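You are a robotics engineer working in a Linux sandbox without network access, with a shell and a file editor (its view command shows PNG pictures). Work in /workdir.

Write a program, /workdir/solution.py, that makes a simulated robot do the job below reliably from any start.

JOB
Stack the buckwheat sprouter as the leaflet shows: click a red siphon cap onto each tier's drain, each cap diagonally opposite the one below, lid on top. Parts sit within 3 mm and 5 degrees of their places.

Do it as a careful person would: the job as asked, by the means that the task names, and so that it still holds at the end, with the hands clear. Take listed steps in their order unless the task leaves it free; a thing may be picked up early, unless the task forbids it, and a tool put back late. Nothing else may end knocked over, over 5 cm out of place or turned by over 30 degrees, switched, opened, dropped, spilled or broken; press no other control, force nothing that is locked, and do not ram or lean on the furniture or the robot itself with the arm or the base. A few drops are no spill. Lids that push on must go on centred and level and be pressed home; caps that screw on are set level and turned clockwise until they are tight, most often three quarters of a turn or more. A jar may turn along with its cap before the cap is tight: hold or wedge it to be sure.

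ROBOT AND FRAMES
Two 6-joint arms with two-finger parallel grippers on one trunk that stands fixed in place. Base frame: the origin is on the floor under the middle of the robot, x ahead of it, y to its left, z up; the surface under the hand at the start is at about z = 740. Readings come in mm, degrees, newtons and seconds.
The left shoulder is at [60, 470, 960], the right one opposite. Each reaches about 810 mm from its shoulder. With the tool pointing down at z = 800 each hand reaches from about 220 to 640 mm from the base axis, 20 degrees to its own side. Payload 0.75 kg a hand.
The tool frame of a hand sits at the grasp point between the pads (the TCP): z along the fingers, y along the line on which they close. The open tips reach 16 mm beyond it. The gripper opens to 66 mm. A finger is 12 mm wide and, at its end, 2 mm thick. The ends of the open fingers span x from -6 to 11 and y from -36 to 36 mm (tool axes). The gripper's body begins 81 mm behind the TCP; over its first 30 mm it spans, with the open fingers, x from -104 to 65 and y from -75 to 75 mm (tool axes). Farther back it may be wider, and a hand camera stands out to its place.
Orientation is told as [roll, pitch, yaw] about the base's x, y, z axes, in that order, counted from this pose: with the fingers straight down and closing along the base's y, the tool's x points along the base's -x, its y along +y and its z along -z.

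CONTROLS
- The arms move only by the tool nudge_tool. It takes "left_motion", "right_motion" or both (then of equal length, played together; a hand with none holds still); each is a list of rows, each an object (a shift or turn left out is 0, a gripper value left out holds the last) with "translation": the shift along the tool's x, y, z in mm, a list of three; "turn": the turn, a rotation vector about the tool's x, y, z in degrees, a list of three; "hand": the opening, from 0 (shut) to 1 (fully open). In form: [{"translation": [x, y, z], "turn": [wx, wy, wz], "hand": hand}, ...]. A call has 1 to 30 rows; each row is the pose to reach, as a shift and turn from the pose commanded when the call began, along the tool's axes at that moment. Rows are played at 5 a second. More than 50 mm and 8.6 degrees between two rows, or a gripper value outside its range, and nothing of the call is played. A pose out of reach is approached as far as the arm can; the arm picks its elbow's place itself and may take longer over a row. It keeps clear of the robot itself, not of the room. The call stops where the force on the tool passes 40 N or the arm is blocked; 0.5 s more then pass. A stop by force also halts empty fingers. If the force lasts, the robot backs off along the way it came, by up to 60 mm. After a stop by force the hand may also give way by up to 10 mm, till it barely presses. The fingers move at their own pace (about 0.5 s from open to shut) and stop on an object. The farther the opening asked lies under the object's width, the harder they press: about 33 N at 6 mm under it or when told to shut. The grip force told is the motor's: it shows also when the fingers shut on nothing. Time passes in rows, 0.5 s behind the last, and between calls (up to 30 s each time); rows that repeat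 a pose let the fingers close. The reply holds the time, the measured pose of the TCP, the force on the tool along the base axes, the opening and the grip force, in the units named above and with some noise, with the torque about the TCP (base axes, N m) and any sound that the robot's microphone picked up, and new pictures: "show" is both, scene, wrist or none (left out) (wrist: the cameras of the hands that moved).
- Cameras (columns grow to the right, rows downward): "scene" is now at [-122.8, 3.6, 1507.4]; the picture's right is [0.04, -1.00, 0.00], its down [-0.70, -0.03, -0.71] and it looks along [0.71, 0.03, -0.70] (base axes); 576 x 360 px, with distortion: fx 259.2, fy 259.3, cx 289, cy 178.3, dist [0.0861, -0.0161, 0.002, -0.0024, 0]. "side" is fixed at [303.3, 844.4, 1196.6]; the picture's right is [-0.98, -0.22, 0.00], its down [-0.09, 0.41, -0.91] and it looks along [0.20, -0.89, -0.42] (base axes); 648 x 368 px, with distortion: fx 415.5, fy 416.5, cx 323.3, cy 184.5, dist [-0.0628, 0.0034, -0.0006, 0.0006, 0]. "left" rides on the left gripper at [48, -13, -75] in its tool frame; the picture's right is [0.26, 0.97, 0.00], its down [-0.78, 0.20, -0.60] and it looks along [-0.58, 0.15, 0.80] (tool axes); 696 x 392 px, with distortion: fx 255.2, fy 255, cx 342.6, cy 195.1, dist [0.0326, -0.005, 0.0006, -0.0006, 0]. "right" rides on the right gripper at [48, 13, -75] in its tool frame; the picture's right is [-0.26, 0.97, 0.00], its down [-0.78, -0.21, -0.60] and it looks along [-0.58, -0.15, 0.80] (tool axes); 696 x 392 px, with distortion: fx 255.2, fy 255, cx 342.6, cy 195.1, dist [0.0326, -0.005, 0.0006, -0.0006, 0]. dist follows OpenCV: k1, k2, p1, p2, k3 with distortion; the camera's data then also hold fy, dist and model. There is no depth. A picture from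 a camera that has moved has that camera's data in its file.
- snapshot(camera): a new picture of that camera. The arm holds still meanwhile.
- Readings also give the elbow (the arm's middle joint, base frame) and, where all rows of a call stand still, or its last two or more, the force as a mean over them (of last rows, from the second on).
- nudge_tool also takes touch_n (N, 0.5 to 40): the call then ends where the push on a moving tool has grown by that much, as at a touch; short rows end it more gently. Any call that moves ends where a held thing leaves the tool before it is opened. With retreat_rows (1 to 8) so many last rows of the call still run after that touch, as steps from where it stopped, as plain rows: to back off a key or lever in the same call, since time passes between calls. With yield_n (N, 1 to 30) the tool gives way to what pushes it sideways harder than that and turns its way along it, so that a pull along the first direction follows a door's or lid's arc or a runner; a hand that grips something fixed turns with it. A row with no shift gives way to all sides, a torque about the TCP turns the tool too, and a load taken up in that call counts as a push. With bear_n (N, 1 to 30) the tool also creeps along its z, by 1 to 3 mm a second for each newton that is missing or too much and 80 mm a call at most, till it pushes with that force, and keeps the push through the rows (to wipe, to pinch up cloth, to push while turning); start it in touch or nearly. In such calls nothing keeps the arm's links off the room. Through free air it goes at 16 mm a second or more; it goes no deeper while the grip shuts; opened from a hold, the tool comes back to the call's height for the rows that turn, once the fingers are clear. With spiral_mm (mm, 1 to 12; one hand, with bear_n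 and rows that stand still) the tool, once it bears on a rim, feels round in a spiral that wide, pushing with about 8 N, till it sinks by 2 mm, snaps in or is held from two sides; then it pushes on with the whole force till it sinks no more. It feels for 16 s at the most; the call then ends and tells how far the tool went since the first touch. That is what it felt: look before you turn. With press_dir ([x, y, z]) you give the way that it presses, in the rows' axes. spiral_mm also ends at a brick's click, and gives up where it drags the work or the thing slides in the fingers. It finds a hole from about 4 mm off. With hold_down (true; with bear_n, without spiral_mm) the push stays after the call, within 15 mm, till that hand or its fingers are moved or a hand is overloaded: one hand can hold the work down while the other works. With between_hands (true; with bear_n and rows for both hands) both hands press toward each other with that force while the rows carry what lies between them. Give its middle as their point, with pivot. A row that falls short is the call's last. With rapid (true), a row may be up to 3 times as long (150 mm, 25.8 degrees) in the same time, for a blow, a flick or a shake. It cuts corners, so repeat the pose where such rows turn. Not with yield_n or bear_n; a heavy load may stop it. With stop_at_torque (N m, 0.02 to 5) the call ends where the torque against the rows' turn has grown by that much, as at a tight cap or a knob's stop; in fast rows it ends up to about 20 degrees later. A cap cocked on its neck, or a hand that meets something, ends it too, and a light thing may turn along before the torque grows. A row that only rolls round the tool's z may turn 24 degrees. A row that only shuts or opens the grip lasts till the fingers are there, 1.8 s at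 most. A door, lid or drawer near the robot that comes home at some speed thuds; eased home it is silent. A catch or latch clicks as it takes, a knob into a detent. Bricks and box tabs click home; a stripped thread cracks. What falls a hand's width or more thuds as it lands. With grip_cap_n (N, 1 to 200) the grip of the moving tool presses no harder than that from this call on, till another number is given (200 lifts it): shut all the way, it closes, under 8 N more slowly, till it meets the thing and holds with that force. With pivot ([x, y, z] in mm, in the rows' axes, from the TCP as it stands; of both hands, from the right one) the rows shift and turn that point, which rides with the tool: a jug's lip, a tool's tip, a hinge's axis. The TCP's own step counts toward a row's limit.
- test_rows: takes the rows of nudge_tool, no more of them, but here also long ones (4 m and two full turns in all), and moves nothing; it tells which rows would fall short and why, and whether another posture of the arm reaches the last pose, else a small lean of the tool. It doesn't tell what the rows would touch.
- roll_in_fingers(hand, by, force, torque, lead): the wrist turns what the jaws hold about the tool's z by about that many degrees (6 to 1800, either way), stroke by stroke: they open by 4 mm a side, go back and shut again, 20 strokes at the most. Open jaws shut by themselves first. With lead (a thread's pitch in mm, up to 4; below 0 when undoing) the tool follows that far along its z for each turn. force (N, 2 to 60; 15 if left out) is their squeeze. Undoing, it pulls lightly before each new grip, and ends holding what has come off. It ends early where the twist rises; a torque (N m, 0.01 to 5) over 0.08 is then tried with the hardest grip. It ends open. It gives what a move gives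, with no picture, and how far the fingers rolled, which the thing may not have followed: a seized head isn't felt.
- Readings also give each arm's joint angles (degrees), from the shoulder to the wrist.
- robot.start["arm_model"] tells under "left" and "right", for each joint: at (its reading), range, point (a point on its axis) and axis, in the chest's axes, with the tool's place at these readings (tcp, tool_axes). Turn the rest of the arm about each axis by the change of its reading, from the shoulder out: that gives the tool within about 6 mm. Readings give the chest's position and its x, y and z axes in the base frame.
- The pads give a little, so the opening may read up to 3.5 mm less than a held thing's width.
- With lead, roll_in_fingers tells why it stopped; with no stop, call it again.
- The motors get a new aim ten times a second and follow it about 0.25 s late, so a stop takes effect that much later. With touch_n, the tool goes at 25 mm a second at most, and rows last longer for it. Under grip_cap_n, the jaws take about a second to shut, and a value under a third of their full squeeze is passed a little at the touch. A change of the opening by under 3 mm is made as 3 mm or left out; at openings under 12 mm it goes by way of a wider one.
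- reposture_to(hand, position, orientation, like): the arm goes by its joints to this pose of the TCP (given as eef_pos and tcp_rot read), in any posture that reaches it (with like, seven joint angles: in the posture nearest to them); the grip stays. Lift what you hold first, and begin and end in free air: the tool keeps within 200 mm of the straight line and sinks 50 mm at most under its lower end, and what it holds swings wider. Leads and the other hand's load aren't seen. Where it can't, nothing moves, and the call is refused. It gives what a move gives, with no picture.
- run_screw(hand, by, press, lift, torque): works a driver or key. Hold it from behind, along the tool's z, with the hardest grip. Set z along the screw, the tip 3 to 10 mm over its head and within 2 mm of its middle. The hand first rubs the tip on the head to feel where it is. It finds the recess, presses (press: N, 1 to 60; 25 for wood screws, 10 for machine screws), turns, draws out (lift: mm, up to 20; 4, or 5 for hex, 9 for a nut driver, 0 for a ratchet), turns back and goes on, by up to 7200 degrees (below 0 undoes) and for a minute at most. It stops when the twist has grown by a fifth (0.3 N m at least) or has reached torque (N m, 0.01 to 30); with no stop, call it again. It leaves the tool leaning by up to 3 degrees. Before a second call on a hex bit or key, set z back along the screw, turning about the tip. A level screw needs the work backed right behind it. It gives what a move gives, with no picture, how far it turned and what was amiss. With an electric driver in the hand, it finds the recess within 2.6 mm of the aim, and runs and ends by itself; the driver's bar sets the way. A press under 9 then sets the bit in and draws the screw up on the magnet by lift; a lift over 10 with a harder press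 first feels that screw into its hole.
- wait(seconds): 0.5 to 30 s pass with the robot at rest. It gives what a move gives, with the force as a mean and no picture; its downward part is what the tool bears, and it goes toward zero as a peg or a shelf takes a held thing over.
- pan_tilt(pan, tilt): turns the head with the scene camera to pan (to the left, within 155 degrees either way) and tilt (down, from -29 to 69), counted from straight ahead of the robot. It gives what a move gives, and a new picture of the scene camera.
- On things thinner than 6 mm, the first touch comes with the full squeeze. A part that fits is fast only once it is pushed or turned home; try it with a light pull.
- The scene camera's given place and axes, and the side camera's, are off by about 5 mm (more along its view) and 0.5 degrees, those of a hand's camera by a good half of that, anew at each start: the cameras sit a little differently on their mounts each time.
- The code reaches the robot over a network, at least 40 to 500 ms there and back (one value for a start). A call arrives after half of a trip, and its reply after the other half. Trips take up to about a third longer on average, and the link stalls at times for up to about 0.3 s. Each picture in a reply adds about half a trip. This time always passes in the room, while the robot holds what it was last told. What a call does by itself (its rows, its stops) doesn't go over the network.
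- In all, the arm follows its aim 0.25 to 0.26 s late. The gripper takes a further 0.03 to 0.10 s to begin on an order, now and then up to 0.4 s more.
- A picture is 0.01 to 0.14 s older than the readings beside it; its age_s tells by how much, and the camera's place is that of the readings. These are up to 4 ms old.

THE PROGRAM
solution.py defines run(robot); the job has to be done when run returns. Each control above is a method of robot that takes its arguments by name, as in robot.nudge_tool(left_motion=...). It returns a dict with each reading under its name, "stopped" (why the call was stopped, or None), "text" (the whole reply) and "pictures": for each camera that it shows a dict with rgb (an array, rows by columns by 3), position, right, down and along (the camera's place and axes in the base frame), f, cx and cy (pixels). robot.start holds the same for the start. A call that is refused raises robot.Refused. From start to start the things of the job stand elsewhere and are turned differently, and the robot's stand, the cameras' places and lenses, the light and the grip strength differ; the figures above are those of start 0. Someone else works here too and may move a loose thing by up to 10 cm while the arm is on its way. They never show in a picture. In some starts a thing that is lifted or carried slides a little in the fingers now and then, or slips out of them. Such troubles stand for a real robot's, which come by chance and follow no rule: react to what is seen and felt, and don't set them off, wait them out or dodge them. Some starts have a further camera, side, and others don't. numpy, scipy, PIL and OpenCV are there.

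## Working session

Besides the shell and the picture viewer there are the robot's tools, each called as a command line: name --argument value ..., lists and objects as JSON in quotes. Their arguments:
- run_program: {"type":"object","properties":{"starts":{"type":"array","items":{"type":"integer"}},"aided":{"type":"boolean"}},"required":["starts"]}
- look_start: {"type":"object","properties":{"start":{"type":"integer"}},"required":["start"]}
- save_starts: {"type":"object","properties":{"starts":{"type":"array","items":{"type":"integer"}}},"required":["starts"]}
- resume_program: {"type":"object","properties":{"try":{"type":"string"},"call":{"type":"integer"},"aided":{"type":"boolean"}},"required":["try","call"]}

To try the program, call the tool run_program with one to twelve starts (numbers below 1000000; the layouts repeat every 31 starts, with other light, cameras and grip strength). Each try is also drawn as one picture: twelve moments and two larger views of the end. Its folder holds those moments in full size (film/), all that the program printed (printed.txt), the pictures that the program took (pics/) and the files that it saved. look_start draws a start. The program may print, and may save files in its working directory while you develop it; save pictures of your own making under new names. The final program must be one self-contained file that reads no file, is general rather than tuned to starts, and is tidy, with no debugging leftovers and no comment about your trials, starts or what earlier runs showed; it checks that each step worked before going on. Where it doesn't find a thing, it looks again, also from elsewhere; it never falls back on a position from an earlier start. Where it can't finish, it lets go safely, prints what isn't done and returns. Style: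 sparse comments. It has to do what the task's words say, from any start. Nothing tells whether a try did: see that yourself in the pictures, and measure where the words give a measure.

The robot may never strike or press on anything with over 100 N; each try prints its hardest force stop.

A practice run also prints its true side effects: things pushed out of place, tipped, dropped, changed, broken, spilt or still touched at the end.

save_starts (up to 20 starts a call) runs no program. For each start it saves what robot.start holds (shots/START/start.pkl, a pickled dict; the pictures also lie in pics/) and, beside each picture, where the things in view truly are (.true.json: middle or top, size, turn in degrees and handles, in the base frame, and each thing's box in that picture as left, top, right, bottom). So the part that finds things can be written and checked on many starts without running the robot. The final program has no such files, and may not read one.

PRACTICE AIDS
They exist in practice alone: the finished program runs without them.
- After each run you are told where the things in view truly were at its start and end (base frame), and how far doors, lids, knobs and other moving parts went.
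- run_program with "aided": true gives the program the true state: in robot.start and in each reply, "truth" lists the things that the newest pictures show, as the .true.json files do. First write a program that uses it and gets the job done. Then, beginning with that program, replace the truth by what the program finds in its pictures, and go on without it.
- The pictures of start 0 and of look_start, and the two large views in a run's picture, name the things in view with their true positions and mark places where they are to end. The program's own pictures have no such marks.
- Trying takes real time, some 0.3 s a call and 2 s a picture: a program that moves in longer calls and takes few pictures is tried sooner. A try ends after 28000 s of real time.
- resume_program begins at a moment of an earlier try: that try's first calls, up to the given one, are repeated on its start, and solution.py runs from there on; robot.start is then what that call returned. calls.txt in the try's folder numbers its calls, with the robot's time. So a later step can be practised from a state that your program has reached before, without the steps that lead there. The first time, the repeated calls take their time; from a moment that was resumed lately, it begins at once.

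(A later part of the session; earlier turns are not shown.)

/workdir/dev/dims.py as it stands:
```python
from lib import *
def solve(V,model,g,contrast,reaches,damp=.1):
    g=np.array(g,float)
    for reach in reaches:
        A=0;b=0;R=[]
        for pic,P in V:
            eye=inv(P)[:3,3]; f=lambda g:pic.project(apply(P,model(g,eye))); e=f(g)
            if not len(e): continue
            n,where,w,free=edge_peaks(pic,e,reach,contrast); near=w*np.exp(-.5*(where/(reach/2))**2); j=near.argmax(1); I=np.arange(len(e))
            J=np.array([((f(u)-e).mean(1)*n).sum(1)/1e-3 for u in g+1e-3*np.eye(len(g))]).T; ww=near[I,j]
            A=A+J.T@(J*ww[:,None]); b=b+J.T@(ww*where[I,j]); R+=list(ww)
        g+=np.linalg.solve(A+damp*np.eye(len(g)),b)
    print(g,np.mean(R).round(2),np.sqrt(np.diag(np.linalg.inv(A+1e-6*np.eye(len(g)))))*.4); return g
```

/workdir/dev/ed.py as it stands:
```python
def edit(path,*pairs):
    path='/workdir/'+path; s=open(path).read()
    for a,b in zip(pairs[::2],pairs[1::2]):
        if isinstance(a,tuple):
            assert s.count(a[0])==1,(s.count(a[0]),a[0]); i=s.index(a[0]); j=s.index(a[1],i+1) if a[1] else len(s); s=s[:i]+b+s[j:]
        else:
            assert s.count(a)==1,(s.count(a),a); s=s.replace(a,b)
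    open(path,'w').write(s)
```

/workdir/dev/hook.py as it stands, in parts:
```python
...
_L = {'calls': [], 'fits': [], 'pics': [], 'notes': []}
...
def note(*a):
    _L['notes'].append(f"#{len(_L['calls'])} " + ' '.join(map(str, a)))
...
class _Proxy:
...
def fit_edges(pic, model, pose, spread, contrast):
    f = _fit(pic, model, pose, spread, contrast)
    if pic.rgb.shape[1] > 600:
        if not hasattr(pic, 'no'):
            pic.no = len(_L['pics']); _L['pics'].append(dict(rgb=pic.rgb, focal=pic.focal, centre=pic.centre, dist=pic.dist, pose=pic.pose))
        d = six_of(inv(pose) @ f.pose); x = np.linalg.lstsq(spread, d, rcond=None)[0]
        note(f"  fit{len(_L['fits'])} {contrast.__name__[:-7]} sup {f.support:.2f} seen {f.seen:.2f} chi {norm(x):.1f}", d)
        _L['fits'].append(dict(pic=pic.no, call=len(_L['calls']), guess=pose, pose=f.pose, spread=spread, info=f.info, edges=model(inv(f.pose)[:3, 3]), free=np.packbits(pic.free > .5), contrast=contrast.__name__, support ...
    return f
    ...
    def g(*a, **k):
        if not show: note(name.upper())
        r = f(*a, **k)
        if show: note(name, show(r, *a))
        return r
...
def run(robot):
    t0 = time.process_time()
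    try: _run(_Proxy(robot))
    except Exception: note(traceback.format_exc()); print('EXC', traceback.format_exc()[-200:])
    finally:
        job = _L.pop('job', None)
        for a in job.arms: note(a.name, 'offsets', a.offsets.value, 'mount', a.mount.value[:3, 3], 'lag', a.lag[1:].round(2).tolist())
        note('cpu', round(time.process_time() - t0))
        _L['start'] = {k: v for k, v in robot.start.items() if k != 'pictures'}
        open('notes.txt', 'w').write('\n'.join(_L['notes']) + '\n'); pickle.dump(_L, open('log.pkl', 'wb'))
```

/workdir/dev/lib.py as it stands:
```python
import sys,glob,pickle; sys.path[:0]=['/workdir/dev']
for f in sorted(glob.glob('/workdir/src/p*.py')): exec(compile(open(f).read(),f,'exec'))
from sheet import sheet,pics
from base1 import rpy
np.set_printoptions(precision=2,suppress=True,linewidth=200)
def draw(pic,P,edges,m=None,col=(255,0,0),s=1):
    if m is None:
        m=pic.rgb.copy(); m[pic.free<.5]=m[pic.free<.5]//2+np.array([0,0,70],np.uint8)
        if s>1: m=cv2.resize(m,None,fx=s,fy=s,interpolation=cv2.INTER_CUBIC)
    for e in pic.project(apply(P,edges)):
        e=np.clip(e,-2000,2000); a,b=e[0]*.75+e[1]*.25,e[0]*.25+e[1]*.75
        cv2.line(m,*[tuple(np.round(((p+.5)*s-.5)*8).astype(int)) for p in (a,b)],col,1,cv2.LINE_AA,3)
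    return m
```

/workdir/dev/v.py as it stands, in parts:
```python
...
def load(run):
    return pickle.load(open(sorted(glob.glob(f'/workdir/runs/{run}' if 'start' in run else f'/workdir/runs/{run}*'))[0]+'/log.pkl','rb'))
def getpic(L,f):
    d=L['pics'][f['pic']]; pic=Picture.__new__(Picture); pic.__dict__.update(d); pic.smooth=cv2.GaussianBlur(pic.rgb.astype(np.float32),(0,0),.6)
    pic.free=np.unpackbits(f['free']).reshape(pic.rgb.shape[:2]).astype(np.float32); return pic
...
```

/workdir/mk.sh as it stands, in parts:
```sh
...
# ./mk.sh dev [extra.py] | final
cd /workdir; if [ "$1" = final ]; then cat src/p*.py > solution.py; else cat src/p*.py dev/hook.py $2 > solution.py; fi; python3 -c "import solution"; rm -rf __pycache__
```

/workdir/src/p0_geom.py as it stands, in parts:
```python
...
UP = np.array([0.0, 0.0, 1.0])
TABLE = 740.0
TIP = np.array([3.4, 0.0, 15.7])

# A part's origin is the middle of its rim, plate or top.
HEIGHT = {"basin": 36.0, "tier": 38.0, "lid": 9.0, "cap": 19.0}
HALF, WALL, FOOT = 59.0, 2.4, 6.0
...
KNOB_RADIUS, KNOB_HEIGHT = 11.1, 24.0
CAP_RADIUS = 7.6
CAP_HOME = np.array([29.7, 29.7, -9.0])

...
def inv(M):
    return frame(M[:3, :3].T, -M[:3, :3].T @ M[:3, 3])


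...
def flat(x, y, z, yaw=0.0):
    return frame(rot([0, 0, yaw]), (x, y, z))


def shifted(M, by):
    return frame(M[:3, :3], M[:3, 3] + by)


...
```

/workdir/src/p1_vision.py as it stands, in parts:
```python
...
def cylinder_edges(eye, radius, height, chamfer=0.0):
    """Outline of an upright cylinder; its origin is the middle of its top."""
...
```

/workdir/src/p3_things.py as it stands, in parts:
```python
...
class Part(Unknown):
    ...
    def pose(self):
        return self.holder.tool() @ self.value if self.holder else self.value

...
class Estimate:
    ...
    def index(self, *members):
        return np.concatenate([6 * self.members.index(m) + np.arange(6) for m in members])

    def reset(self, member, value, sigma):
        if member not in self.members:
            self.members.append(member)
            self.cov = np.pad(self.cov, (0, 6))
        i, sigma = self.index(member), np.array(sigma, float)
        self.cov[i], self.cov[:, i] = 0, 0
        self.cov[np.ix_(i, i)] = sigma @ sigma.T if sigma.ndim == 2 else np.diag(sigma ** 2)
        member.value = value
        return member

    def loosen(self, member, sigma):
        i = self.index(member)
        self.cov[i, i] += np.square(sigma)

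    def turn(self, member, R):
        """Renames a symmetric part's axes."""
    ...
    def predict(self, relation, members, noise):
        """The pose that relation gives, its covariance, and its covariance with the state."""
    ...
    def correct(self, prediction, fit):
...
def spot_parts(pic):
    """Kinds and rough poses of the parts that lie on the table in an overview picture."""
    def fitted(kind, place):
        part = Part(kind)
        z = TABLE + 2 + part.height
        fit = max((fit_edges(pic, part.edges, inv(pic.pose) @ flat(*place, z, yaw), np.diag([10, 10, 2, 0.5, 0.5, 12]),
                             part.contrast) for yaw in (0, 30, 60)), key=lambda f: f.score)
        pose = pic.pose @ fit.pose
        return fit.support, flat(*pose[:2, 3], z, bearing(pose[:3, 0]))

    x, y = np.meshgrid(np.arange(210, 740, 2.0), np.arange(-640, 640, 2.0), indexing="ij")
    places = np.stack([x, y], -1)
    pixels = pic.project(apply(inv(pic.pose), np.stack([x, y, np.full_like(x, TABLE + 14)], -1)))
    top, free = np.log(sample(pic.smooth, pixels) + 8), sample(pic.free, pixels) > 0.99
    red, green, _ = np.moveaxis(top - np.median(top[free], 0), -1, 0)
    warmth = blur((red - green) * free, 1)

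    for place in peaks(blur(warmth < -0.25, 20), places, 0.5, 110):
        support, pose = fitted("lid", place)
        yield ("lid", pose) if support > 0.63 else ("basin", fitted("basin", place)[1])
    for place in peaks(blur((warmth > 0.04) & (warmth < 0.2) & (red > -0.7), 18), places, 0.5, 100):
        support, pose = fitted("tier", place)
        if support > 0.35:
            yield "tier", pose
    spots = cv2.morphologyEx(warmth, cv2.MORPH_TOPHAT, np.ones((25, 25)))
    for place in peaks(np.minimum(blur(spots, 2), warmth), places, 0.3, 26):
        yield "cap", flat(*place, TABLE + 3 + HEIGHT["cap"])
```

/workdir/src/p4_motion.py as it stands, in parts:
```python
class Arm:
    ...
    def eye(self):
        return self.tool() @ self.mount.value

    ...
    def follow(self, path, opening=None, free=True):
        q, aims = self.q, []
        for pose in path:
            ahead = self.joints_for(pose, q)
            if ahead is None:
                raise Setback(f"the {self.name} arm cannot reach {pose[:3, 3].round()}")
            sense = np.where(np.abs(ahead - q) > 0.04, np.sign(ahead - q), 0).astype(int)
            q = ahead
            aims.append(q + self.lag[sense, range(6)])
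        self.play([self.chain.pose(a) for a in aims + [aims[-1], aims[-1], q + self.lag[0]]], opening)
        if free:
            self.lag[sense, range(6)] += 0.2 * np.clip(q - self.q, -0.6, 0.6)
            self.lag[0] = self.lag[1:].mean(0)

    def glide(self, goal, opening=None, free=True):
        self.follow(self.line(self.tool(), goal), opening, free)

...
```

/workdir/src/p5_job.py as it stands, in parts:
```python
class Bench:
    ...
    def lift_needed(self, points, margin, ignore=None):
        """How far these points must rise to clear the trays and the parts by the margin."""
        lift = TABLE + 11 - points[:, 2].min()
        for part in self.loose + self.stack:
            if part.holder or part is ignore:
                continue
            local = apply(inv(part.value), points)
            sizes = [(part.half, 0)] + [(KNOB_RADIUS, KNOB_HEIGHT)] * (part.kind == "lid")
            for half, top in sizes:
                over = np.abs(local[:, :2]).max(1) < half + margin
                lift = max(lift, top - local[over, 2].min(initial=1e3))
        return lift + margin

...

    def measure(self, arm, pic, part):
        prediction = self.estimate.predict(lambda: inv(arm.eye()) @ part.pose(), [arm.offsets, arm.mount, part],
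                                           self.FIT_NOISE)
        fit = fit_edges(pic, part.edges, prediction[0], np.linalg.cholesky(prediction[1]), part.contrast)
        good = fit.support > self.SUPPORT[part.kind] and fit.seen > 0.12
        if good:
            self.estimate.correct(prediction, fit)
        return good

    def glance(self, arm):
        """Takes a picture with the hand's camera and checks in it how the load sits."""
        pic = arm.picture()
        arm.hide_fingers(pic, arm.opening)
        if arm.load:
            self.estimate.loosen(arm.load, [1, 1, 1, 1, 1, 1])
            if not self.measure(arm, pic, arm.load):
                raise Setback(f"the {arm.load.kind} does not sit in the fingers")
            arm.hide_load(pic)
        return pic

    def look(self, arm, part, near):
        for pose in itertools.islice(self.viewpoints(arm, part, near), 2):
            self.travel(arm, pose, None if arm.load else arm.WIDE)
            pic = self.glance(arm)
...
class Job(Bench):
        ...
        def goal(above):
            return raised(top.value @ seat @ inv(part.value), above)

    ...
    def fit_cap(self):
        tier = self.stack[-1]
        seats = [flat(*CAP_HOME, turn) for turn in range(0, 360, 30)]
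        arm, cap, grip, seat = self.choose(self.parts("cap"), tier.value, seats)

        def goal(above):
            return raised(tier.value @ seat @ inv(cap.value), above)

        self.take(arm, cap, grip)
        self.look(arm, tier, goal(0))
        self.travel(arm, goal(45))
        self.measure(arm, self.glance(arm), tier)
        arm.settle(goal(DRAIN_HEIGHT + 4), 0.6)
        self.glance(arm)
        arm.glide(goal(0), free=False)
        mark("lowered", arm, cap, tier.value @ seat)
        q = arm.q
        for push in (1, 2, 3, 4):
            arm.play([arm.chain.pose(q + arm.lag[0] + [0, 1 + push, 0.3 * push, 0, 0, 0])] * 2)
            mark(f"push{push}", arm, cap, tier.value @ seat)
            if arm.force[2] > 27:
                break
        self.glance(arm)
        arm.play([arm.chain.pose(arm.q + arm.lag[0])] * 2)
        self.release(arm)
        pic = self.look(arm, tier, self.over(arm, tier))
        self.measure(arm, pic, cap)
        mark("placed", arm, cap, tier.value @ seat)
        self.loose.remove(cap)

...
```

```bash
cd /workdir; d=$(ls -d runs/* | tail -1); echo $d; cat $d/notes.txt | cut -c1-200 | sed -n '18,160p'
```

```text
runs/012_start0
#38   fit14 green sup 0.43 seen 0.84 chi 1.2 [-0.4  0.4 -0.1 -0.5 -0.1 -0.1]
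#40   fit15 green sup 0.45 seen 0.79 chi 1.4 [ 0.5  0.7 -0.  -0.1 -0.1  0.1]
#46   fit16 green sup 0.38 seen 0.29 chi 0.5 [-0.6  0.1  0.   0.2  0.3 -0.3]
#47   | stopped in row 10 (right hand): the held thing left the tool; the commanded pose is now the measured one
#47 SETBACK the right arm was stopped: stopped in row 10 (right hand): the held thing left the tool; the commanded pose is now the measured one
#47 RELEASE
#50 SURVEY
#54 FETCH_BASIN
#57   fit17 green sup 0.44 seen 1.00 chi 1.2 [-5.9 -1.6 -2.6 -0.  -0.2 -0.3]
#57 choose right basin [406.7 -14.9 776.4] from [  57.1  529.5 -186.9   -0.    -0.    28.9] to [  66.1  498.1 -187.3    0.     0.    23.9]
#59   fit18 green sup 0.40 seen 0.85 chi 1.0 [-1.  -0.2  0.1 -0.3  0.   0.1]
#61   fit19 green sup 0.45 seen 0.79 chi 0.9 [ 0.3  0.1  0.4  0.  -0.1  0.1]
#67   fit20 green sup 0.35 seen 0.27 chi 0.3 [-0.1  0.2 -0.   0.1  0.3  0.1]
#69   fit21 green sup 0.36 seen 0.27 chi 0.1 [ 0.   0.  -0.1  0.1  0.   0. ]
#70 RELEASE
#74   fit22 green sup 0.44 seen 1.00 chi 0.6 [ 0.7  1.6 -1.2  0.  -0.4 -0.1]
#74 STACK_TIER
#76   fit23 white sup 0.58 seen 0.95 chi 2.3 [-13.5  -3.4   3.8   0.4   0.3  -1.6]
#80   fit24 white sup 0.59 seen 0.58 chi 1.4 [-14.7  -1.4   0.1   0.1   0.    2.6]
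#82   fit25 white sup 0.53 seen 0.80 chi 0.9 [-4.2 -2.9 -0.1  0.3  0.   2.3]
#82 choose left tier [496.  260.5 780. ] from [ -20.   446.4 -183.2    0.1    0.    22. ] to [ -54.9  555.  -155.4    0.    -0.   -35.1]
#84   fit26 white sup 0.57 seen 0.80 chi 2.2 [-1.7  0.7  0.6  0.4  0.2 -0. ]
#86   fit27 white sup 0.49 seen 0.56 chi 2.6 [ 1.7  0.2 -0.1  0.1 -0.1  0. ]
#91   fit28 white sup 0.51 seen 0.12 chi 0.7 [ 0.3  0.1 -0.7  0.6  0.3  0.1]
#93   fit29 white sup 0.50 seen 0.14 chi 1.8 [ 0.3 -0.1 -0.5  0.9  1.9  0.2]
#93   fit30 green sup 0.45 seen 0.97 chi 4.5 [ 3.7 -1.2 -4.  -0.1  0.2  2.5]
#95   fit31 white sup 0.52 seen 0.15 chi 0.3 [ 0.  -0.1  0.3  0.1  0.3 -0.1]
#98 lowered l tier [ 0.9 -1.1  1.5  0.2 -0.4 -0.1] F [ 3.8 -5.6  8.9] o 2.2 
#98 RELEASE
#102   fit32 white sup 0.52 seen 1.00 chi 1.2 [ 0.6  2.4 -3.1 -0.2  0.8 -0.3]
#102 placed l tier [ 3.1 -1.9 -1.  -0.   0.2 -0.4] F [ 0.1  0.1 -0.1] o 65.5 true [314.0, 3.0] [770.0, 808.0] y-91.0 t0
#102 FIT_CAP
#102 choose right cap [ 438. -370.  762.] from [  14.7  394.1 -194.8    0.     0.   -14.7] to [  56.2  530.  -158.3    0.    -0.     4.5]
#107   fit33 red sup 0.49 seen 1.00 chi 0.8 [-7.2 -5.1  0.5 -0.   0.   0. ]
#109   fit34 red sup 0.53 seen 1.00 chi 1.2 [-0.3  0.2  2.4  0.   0.1 -0. ]
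#115   fit35 red sup 0.80 seen 0.45 chi 0.9 [-0.1 -0.3  1.1 -0.4  0.7  0. ]
#117   fit36 red sup 0.66 seen 0.45 chi 0.4 [-0.   0.1  0.2 -0.5  0.2 -0. ]
#117   fit37 white sup 0.49 seen 0.57 chi 1.6 [ 0.3 -2.8 -0.9 -0.3 -0.1 -0.7]
#119   fit38 red sup 0.72 seen 0.45 chi 0.2 [ 0.   0.  -0.1 -0.4 -0.  -0. ]
#119   fit39 white sup 0.34 seen 0.38 chi 1.0 [ 0.6 -0.1  0.1  0.  -0.1  0.1]
#122   fit40 red sup 0.58 seen 0.45 chi 0.3 [ 0.2  0.1 -0.3 -0.  -0.2 -0. ]
#123 lowered r cap [ 0.7  0.6  3.8 -0.1 -0.4 -0.1] F [-5.  -7.2 -0.1] o 14.8 
#124 push1 r cap [ 0.7  0.8  2.9  0.  -0.1 -0.1] F [-3.5 -5.8 10.2] o 14.8 
#125   | heard: snap
#125 push2 r cap [ 0.8  0.6  1.5 -0.1  0.  -0.1] F [-3.5 -5.3 17.7] o 14.8 
#126 push3 r cap [ 1.   0.8  0.8 -0.1 -0.1  0. ] F [-3.6 -4.2 22.1] o 14.8 
#127 push4 r cap [ 0.1 -0.7 -6.1 -0.1  0.4  0.3] F [ 0.8  0.7 25.8] o 14.5 
#128   fit41 red sup 0.06 seen 0.41 chi 0.2 [-0.1  0.2 -0.1  0.1  0.   0. ]
#128 SETBACK the cap does not sit in the fingers
#128 RELEASE
#131 SURVEY
#135 FIT_CAP
#135 choose left cap [522. 392. 762.] from [  -9.5  472.1 -194.8    0.     0.     9.5] to [ -59.6  583.3 -158.4    0.     0.    59.7]
#137   fit42 red sup 0.46 seen 1.00 chi 0.6 [-3.8 -4.6 -0.8  0.  -0.1  0. ]
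#139   fit43 red sup 0.31 seen 1.00 chi 0.5 [0.  0.3 0.3 0.  0.  0. ]
#139 SETBACK the cap is not under the hand
#140 SURVEY
#143 FIT_CAP
#143 choose left cap [522. 392. 762.] from [  -9.5  472.1 -194.8    0.     0.     9.5] to [ -59.6  583.3 -158.4    0.     0.    59.7]
#145   fit44 red sup 0.49 seen 1.00 chi 0.5 [-4.8 -2.5  0.   0.  -0.  -0. ]
#147   fit45 red sup 0.29 seen 1.00 chi 0.9 [ 0.3 -0.3  1.2 -0.1 -0.1 -0. ]
#147 SETBACK the cap is not under the hand
#148 SURVEY
#151 SETBACK gave up
#151 Traceback (most recent call last):
  File "solution.py", line 1048, in run
    try: _run(_Proxy(robot))
         ~~~~^^^^^^^^^^^^^^^
  File "solution.py", line 985, in run
    Job(robot).build()
    ~~~~~~~~~~~~~~~~^^
  File "solution.py", line 980, in build
    self.persist(step)
    ~~~~~~~~~~~~^^^^^^
  File "solution.py", line 975, in persist
    raise Setback("gave up")
<run_path>.Setback: gave up

#151 left offsets [-2.8  0.1 -1.1  7.6 -0.1  1.8] mount [ 49.7 -11.9 -74.8] lag [[0.03, -0.21, 0.13, 0.22, 0.12, 0.14], [-0.21, -2.24, -0.76, -0.13, -0.08, -0.11]]
#151 right offsets [-0.5 -0.1  0.1 -0.9 -0.9  1.4] mount [ 49.2  14.4 -74.4] lag [[0.17, -0.19, -0.03, 0.18, 0.31, 0.15], [-0.28, -2.16, -0.93, -0.13, -0.1, -0.24]]
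#151 cpu 7
```

```bash
cd /workdir
python3 dev/v.py 012 z 33 34 35 40 41 42 43 45; cp /tmp/a.png /tmp/b.png; python3 dev/v.py 012 f 28 30 37 39
```

```text
(no output)
```

View /tmp/b.png

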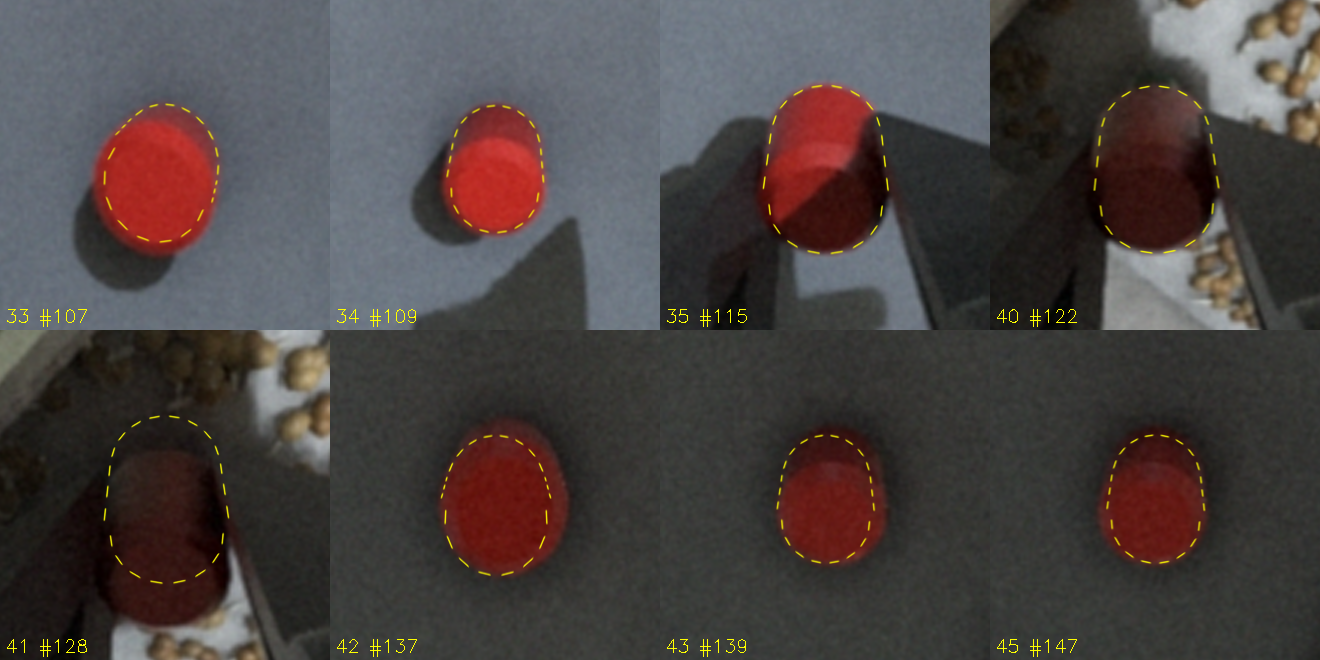

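View /tmp/a.png

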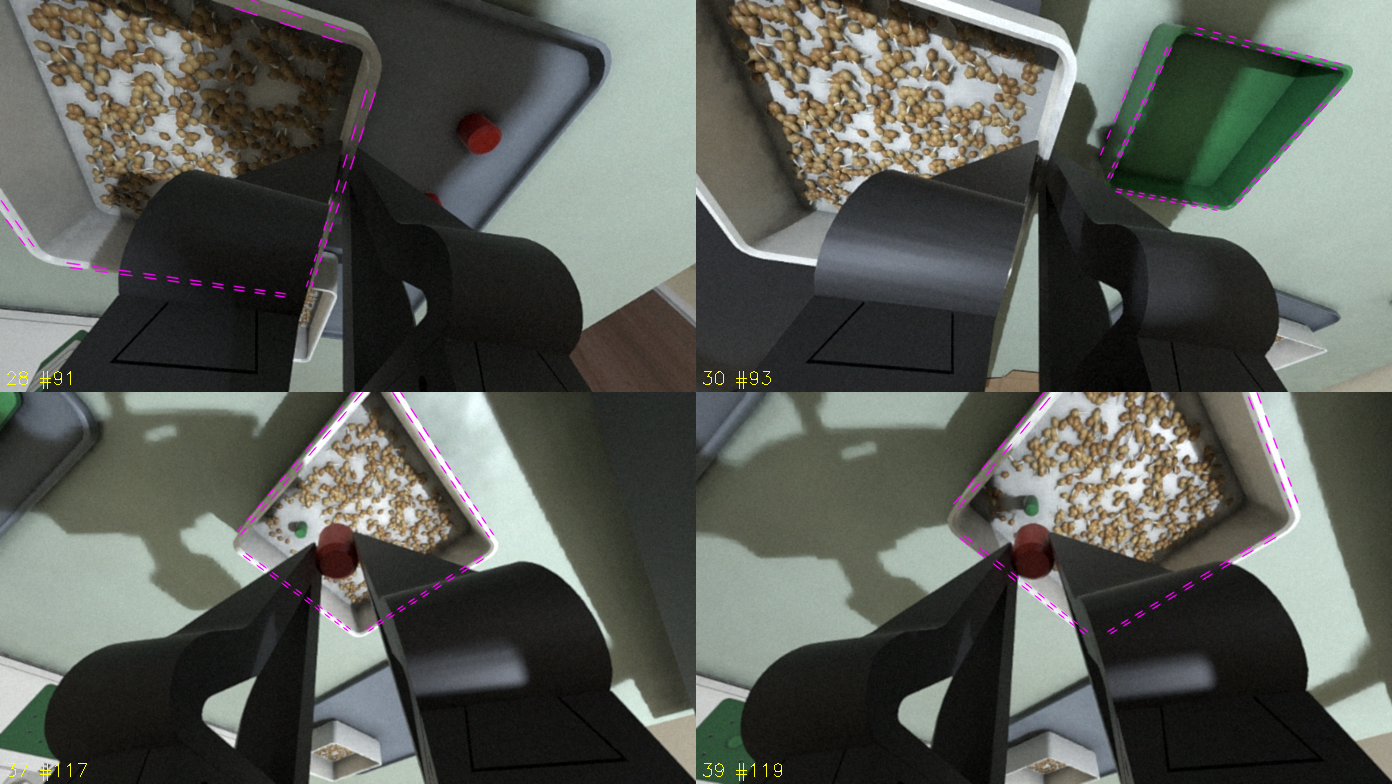

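```bash
cd /workdir/dev; cat > an9.py <<'E'
from v import *
from dims import solve
L=load('012')
for ids in ((33,34),(42,43),(44,45)):
    V=[]; W=None
    for i in ids:
        f=L['fits'][i]; pic=getpic(L,f); W=flat(*(pic.pose@f['pose'])[:3,3]) if W is None else W; V.append((pic,inv(pic.pose)@W))
    for c in (red_inside,lambda s:-s[...,1],lambda s:s[...,0]-s[...,1]):
        solve(V,lambda g,e:cylinder_edges(e-g[:3],g[3],g[4],1.5)+g[:3],[0,0,0,8,19],c,[8,8,6,4,4,3,3,2,2])
E
python3 an9.py; cat > mv.py <<'E'
from v import *
for run in sys.argv[1:]:
  for d in sorted(glob.glob(f'/workdir/runs/{run}*')):
    M=[m for m in pickle.load(open(d+'/log.pkl','rb'))['moves'] if m[3]]
    print(d)
    for lo,hi in ((0,.04),(.04,.3),(.3,1),(1,99)):
        o=[]
        for j in range(6):
            e=np.array([(m[6]-m[5])[j]*np.sign((m[5]-m[4])[j]) for m in M if lo<=abs((m[5]-m[4])[j])<hi])
            o.append(f'{len(e):3d} {e.mean():+.2f}±{e.std():.2f}' if len(e) else ' '*14)
        print(lo,hi,' | '.join(o))
E
python3 mv.py 012
```

```text
[ 0.54 -0.29  1.31  8.1  20.04] 0.66 [0.11 0.08 0.5  0.06 0.56]
[ 0.48 -0.31  1.44  8.09 20.02] 0.49 [0.12 0.1  0.56 0.08 0.63]
[ 0.48 -0.23  1.85  8.06 20.38] 0.65 [0.11 0.08 0.52 0.06 0.57]
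[-1.24  0.93  2.06  8.25 19.37] 0.57 [0.19 0.07 0.67 0.07 0.58]
[ 0.01  1.37 -0.86  7.81 23.27] 0.42 [0.22 0.09 0.77 0.09 0.69]
[-1.37  0.94  2.13  8.39 18.34] 0.62 [0.19 0.07 0.65 0.07 0.56]
[-0.04 -0.94  1.44  8.24 19.41] 0.52 [0.18 0.07 0.64 0.08 0.6 ]
[ 0.24 -0.49  0.98  7.36 24.48] 0.42 [0.19 0.08 0.72 0.08 0.68]
[-0.03 -1.    1.19  8.43 18.14] 0.55 [0.18 0.07 0.64 0.08 0.58]
/workdir/runs/012_start0
0 0.04  14 +0.02±0.13 |   2 +0.00±0.24 |   2 -0.35±0.28 |  39 +0.02±0.25 |   2 -0.01±0.02 |  10 -0.01±0.17
0.04 0.3  17 -0.03±0.08 |  11 +0.10±0.47 |  10 -0.09±0.17 |  29 +0.02±0.12 |  11 +0.01±0.25 |  21 +0.09±0.21
0.3 1  13 -0.01±0.14 |  11 -0.01±0.25 |  24 +0.06±0.42 |   2 +0.02±0.16 |  20 +0.08±0.23 |  19 -0.16±0.42
1 99  27 +0.01±0.29 |  47 +0.16±0.60 |  35 -0.02±0.43 |   1 +0.17±0.00 |  38 -0.01±0.27 |  21 -0.01±0.20
```

```bash
cd /workdir/dev; python3 - <<'E'
from v import *
L=load('012')
for m in L['moves']:
    if m[1]>20: print(m[0][0],m[1],m[2],'F' if m[3] else 'c',np.round(m[5]-m[4],1),m[6]-m[5])
E
```

```text
r 23 28 F [ 2.   1.8 -1.1 -0.  -0.7 -0. ] [-0.01 -0.22  0.52  0.15 -0.38 -0.29]
r 25 11 F [-1.6  0.6  0.1 -0.  -0.7  0.6] [-0.07  0.03  0.17  0.25  0.01 -0.1 ]
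r 27 10 F [ 0.3 -0.   0.   0.1  0.  -6.5] [-0.02  0.24 -0.08  0.12  0.02 -0.21]
r 29 18 F [ 0.4  0.5 -0.4 -0.  -0.1  7. ] [ 0.12 -0.01 -0.16 -0.05  0.25  0.22]
r 31 9 F [-0.2 -1.8  3.2 -0.  -1.4 -7. ] [-0.06 -0.78  0.15 -0.14  0.05  0.19]
r 33 7 F [-1.8  2.8 -5.2 -0.   2.4 -0.3] [ 0.28  0.07 -0.33 -0.13  0.24  0.33]
r 35 18 F [ 1.2  1.1 -2.  -0.   0.6  0.1] [ 0.    0.1   0.28  0.04 -0.12 -0.12]
r 37 7 F [-0.5  0.9 -1.5  0.1  2.  -6.4] [-0.09  0.4  -0.56  0.01  0.43  0.03]
r 39 1 F [ 1.7 -3.1  8.7 -0.2 -5.6  1.7] [-0.1   0.64  0.13 -0.13 -0.01 -0.16]
r 41 1 F [ 0.1  0.4 -0.1  0.  -1.   0.2] [ 0.    0.02  0.19 -0.03 -0.09 -0.04]
r 42 1 F [-0.   2.3  0.4  0.  -2.9  0.1] [ 0.19 -0.18  0.59 -0.01 -0.28  0.41]
r 43 1 F [-0.2  0.2 -0.6  0.   0.3 -0.4] [ 0.14 -0.06 -0.14 -0.09  0.26  0.39]
r 45 2 F [-0.1 -1.2 -0.4  0.   1.7 -0.2] [-0.09  0.81  0.12  0.03 -0.1  -0.34]
r 49 2 F [-0.  -1.7 -1.   0.   2.7 -0. ] [ 0.07 -0.79 -0.38 -0.14 -0.14  0.07]
r 50 2 F [-0.  -1.  -1.2  0.   2.2 -0. ] [-0.15 -1.56  0.81 -0.12 -0.56 -0.16]
r 52 35 F [-3.7 -2.8  2.2  0.   0.7  0.6] [-1.16 -1.22 -0.32  1.42  0.12 -1.74]
r 56 31 F [ 1.8  2.  -1.6  0.  -0.4  0.3] [-0.11  0.1  -0.21 -0.05  0.04  0.01]
r 58 5 F [ 0.3  3.2 -6.1 -0.   2.9 -6.5] [ 0.06 -0.05 -0.05 -0.1   0.17  0.18]
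r 60 2 F [ 0.9  0.1  2.9  0.  -2.9  0.8] [ 0.12  1.06  0.37  0.06 -0.09  0.23]
r 62 1 F [-0.2 -0.1 -0.1 -0.  -1.1 -0.4] [ 0.14  0.09  0.18 -0.09 -0.16 -0.01]
r 63 1 F [-0.1  2.5  0.3  0.1 -2.9  0. ] [ 0.11  0.09 -0.12  0.09  0.47  0.05]
r 64 1 F [-0.1 -0.1  0.1 -0.1 -0.5 -0.1] [ 0.07  0.1  -0.14 -0.08  0.15 -0.01]
r 66 2 F [-0.  -1.5 -0.3  0.1  1.8 -0. ] [ 0.06  0.59  0.34 -0.1  -0.24  0.02]
r 68 6 F [ 0.   0.2  0.1 -0.  -0.3  0. ] [-0.15  1.07 -0.23  0.11  0.18 -0.21]
r 70 1 c [ 0.2  1.9  0.6 -0.2 -3.4  0.2] [-0.01 -0.25 -0.05 -0.04  0.07  0.06]
r 72 2 F [-0.  -2.  -0.6  0.   2.6 -0. ] [-0.11  0.47  0.01 -0.07 -0.16 -0.04]
r 73 5 F [-0.9 -2.1  4.2  0.1 -2.2  4.8] [-0.19  0.06  0.08  0.09 -0.26 -0.24]
r 75 20 F [-1.6  0.2 -0.4 -0.   0.2  0.1] [ 0.06 -0.43 -0.18 -0.03  0.5   0.23]
r 77 20 F [-2.3 -3.5  2.7  0.   0.8 -1.1] [ 0.27 -1.06 -0.57 -0.05  0.39  0.3 ]
l 79 27 F [ 0.9  3.3 -4.7 -0.2  1.2  0.3] [ 0.11 -0.32  0.99  0.04 -0.51 -0.1 ]
l 81 8 F [ 0.3 -3.2  5.8  0.1 -1.1 -1. ] [ 0.11 -0.44  0.44  0.28 -0.11 -0.17]
l 83 4 F [ 1.  -0.   0.6 -0.1 -0.5  7.9] [ 0.26 -0.25  0.35 -0.2  -0.27 -0.02]
l 85 3 F [-1.5  0.9 -0.   0.  -0.8 -1.4] [ 0.36 -0.46  0.63 -0.07 -0.06  0.22]
l 87 1 F [-0.4  1.7 -0.6 -0.  -1.2 -0.2] [ 0.25 -0.42  0.51 -0.13 -0.12  0.18]
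l 88 2 F [-0.1  1.8 -0.1  0.1 -1.7 -0.1] [ 0.09 -0.2   0.22 -0.09 -0.29  0.09]
l 90 2 F [-0.  -1.6 -0.5  0.   2.2 -0. ] [ 0.1   0.03  0.34  0.01 -0.14 -0.21]
l 92 26 F [ 1.5  0.3 -0.4  0.   0.2 -1.1] [ 0.12 -0.1   0.51 -0.03 -0.02  0.  ]
l 94 9 F [-1.2  1.4 -1.4  0.1 -0.1 -1.1] [ 0.03  0.13  0.57 -0.11 -0.23 -0.15]
l 96 1 F [-0.2  0.8  0.3  0.5 -1.7 -0.1] [ 0.02  0.08  0.52 -0.14 -0.24 -0.1 ]
l 97 1 F [-0.  -0.1 -0.5  0.1  0.2  0.1] [ 0.02  0.12 -0.11 -0.01  0.08  0.13]
l 98 1 c [-0.   1.1  0.6  0.  -1.8 -0.2] [-0.03 -0.49 -0.17  0.09  0.19 -0.17]
l 100 2 F [-0.  -1.4 -1.3 -0.   2.7  0.1] [-0.06  0.56 -0.42  0.03  0.11 -0.33]
l 101 6 F [ 1.3 -3.3  5.8 -0.6 -2.3  6.4] [ 0.22 -0.23 -0.37 -0.18  0.25  0.04]
l 104 30 F [-4.2 -2.4  1.8  0.   0.6 -0.8] [-0.01 -1.34 -0.34  0.27  0.47 -0.17]
r 106 17 F [ 1.1  2.9 -1.6  0.  -1.3  1. ] [-0.12 -0.49 -0.26  0.13  0.35 -0.24]
r 108 2 F [ 0.2 -1.9  3.5 -0.1 -1.4  0.2] [ 0.07 -0.07  0.06  0.13 -0.2  -0.07]
r 110 1 F [-0.1  1.1  0.2 -0.1 -1.   0.1] [ 0.08 -0.26  0.15 -0.05 -0.16  0.34]
r 111 2 F [-0.   2.   0.   0.  -1.9 -0.2] [ 0.   -0.32 -0.08  0.11  0.01 -0.39]
r 112 1 F [-0.   0.3  0.1 -0.1 -0.   0.4] [-0.11 -0.12  0.12  0.1   0.03 -0.39]
r 114 2 F [ 0.1 -2.  -0.3 -0.   2.3  0.2] [-0.1  -0.2  -0.15 -0.13 -0.12 -0.08]
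r 116 24 F [ 1.5  0.8 -1.4  0.   0.6 -0.5] [-0.12 -0.12  0.1  -0.25 -0.06  0.02]
r 118 3 F [-0.9  2.  -1.   0.2 -1.  -0.8] [ 0.12  0.22 -0.21 -0.05 -0.11  0.01]
r 120 2 F [-0.1  1.1  0.8  0.2 -1.8 -0.2] [ 0.11  0.06  0.54 -0.1  -0.37 -0.06]
r 121 1 F [-0.1 -0.1 -0.5  0.1  0.4  0.1] [ 0.05  0.07  0.07 -0.06 -0.22  0.38]
r 123 1 c [-0.1  1.4  0.1  0.1 -1.2 -0.4] [-0.01 -0.47  0.11 -0.05 -0.04  0.09]
r 130 2 F [ 0.  -1.7 -1.  -0.   2.6  0.1] [ 0.04 -0.25  1.14 -0.06 -0.5   0.22]
r 131 2 F [ 0.  -1.1 -1.1 -0.   2.1  0.1] [ 0.08  0.23  0.42  0.15 -0.24 -0.01]
r 133 34 F [-3.3 -3.   2.4 -0.1  0.6 -0.4] [ 0.38 -0.85 -0.09 -0.29 -0.09  0.29]
l 136 16 F [ 0.7  2.9 -2.6 -0.3 -0.3  0.7] [-0.18  0.12  0.01  0.16  0.19 -0.03]
l 138 1 F [ 1.2 -4.4  7.  -0.2 -3.   1.1] [-0.06  0.46 -0.1  -0.07  0.01  0.04]
l 140 2 F [ 0.  -1.5 -0.6  0.   2.1 -0. ] [-0.05  0.31 -0.48  0.12  0.11 -0.18]
l 141 19 F [-1.8 -4.   3.2 -0.   0.8 -1.8] [-0.   -1.3  -0.01 -0.04 -0.09  0.03]
l 144 16 F [ 0.7  2.9 -2.6 -0.3 -0.3  0.7] [-0.12  0.19 -0.14  0.11 -0.08  0.09]
l 146 2 F [ 0.5 -2.   3.7 -0.1 -1.8  0.3] [-0.07  0.5  -0.2   0.07  0.11 -0.05]
l 148 2 F [-0.  -1.5 -0.6 -0.   2.1  0. ] [-0.31  0.14 -0.18  0.11 -0.04 -0.22]
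l 149 18 F [-1.8 -4.   3.1 -0.   0.8 -1.8] [-0.42 -1.38  0.17  0.07 -0.21 -0.4 ]
```

```bash
cd /workdir/dev; python3 - <<'E'
from ed import edit
edit('src/p0_geom.py','CAP_RADIUS = 7.6','CAP_RADIUS = 8.1','29.7, -9.0]','29.7, -9.5]','"cap": 19.0','"cap": 19.5')
edit('src/p3_things.py',
'''        i = self.index(member)
        self.cov[i, i] += np.square(sigma)
''','''        i, sigma = self.index(member), np.array(sigma, float)
        self.cov[np.ix_(i, i)] += sigma @ sigma.T if sigma.ndim == 2 else np.diag(sigma ** 2)
''',
'''        i, sigma = self.index(member), np.array(sigma, float)
        self.cov[i], self.cov[:, i] = 0, 0
        self.cov[np.ix_(i, i)] = sigma @ sigma.T if sigma.ndim == 2 else np.diag(sigma ** 2)
''','''        i = self.index(member)
        self.cov[i], self.cov[:, i] = 0, 0
        self.loosen(member, sigma)
''',
'z = TABLE + 2 + part.height','z = (TABLE if kind == "basin" else TRAY) + part.height',
'TABLE + 3 + HEIGHT["cap"]','TRAY + HEIGHT["cap"]')
edit('src/p0_geom.py','TABLE = 740.0\n','TABLE, TRAY, TRAY_RIM = 740.0, 744.0, 751.0\n')
edit('src/p4_motion.py','        if free:\n','        if free and len(path) < 3:\n')
edit('src/p5_job.py','TABLE + 11 - points','TRAY_RIM - points',
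('    def measure(self','    def glance'),'''    def measure(self, arm, pic, part):
        """Updates the estimate from the part's edges in the picture, allowing that the part may have shifted."""
        def attempt():
            guess = self.estimate.predict(lambda: inv(arm.eye()) @ part.pose(), [arm.offsets, arm.mount, part],
                                          self.FIT_NOISE)
            fit = fit_edges(pic, part.edges, guess[0], np.linalg.cholesky(guess[1]), part.contrast)
            return guess, fit, self.estimate.cov.copy()

        def good(fit):
            return fit.support > self.SUPPORT[part.kind] and fit.seen > 0.1

        prediction, fit, cov = attempt()
        slide = np.kron(np.eye(2), part.value[:3, :3].T) * [4, 0.5, 4, 1, 6, 1]
        self.estimate.loosen(part, slide if part.holder else [12, 12, 3, 2, 2, 8])
        other = attempt()
        if good(other[1]) and other[1].support > fit.support + 0.07 and other[1].seen > 0.7 * fit.seen:
            prediction, fit, cov = other
        self.estimate.cov = cov
        if good(fit):
            self.estimate.correct(prediction, fit)
        return good(fit)

''',
'self.estimate.loosen(arm.load, [1, 1, 1, 1, 1, 1])','self.estimate.loosen(arm.load, np.full(6, 0.4))',
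'''        arm.glide(goal(0), free=False)
''','''        arm.glide(goal(-2), free=False)
''',
'''            if arm.force[2] > 27:
                break
        self.glance(arm)
''','''            if arm.force[2] > 27 or "snap" in arm.text:
                break
''')
edit('dev/hook.py','''        note(f"  fit{len(_L['fits'])}''','''        if not (_L['fits'] and _L['fits'][-1]['pic'] == pic.no and _L['fits'][-1]['contrast'] == contrast.__name__ and np.allclose(_L['fits'][-1]['guess'], pose) and f.support < _L['fits'][-1]['support'] + .07): note(f"  fit{len(_L['fits'])}''')
E
cd ..; sed -i "s/; print('EXC', traceback.format_exc()\[-200:\])/; print('EXC', traceback.format_exc()[-60:])/" dev/hook.py; sed -i 's/for _ in range(3):\n            try/XX/' src/p5_job.py; ./mk.sh dev
cat > n.sh <<'E'
#!/bin/bash
# ./n.sh RUN [pattern]: short notes
for d in /workdir/runs/$1*; do echo "== $(basename $d)"; grep -E "${2:-SETBACK|lowered|placed|heard|Error}" $d/notes.txt | sed -e 's/; the commanded pose.*//' -e 's/the \(left\|right\) arm was stopped: //' -e 's/  */ /g' | cut -c1-170; done
E
chmod +x n.sh
```

```text
(no output)
```

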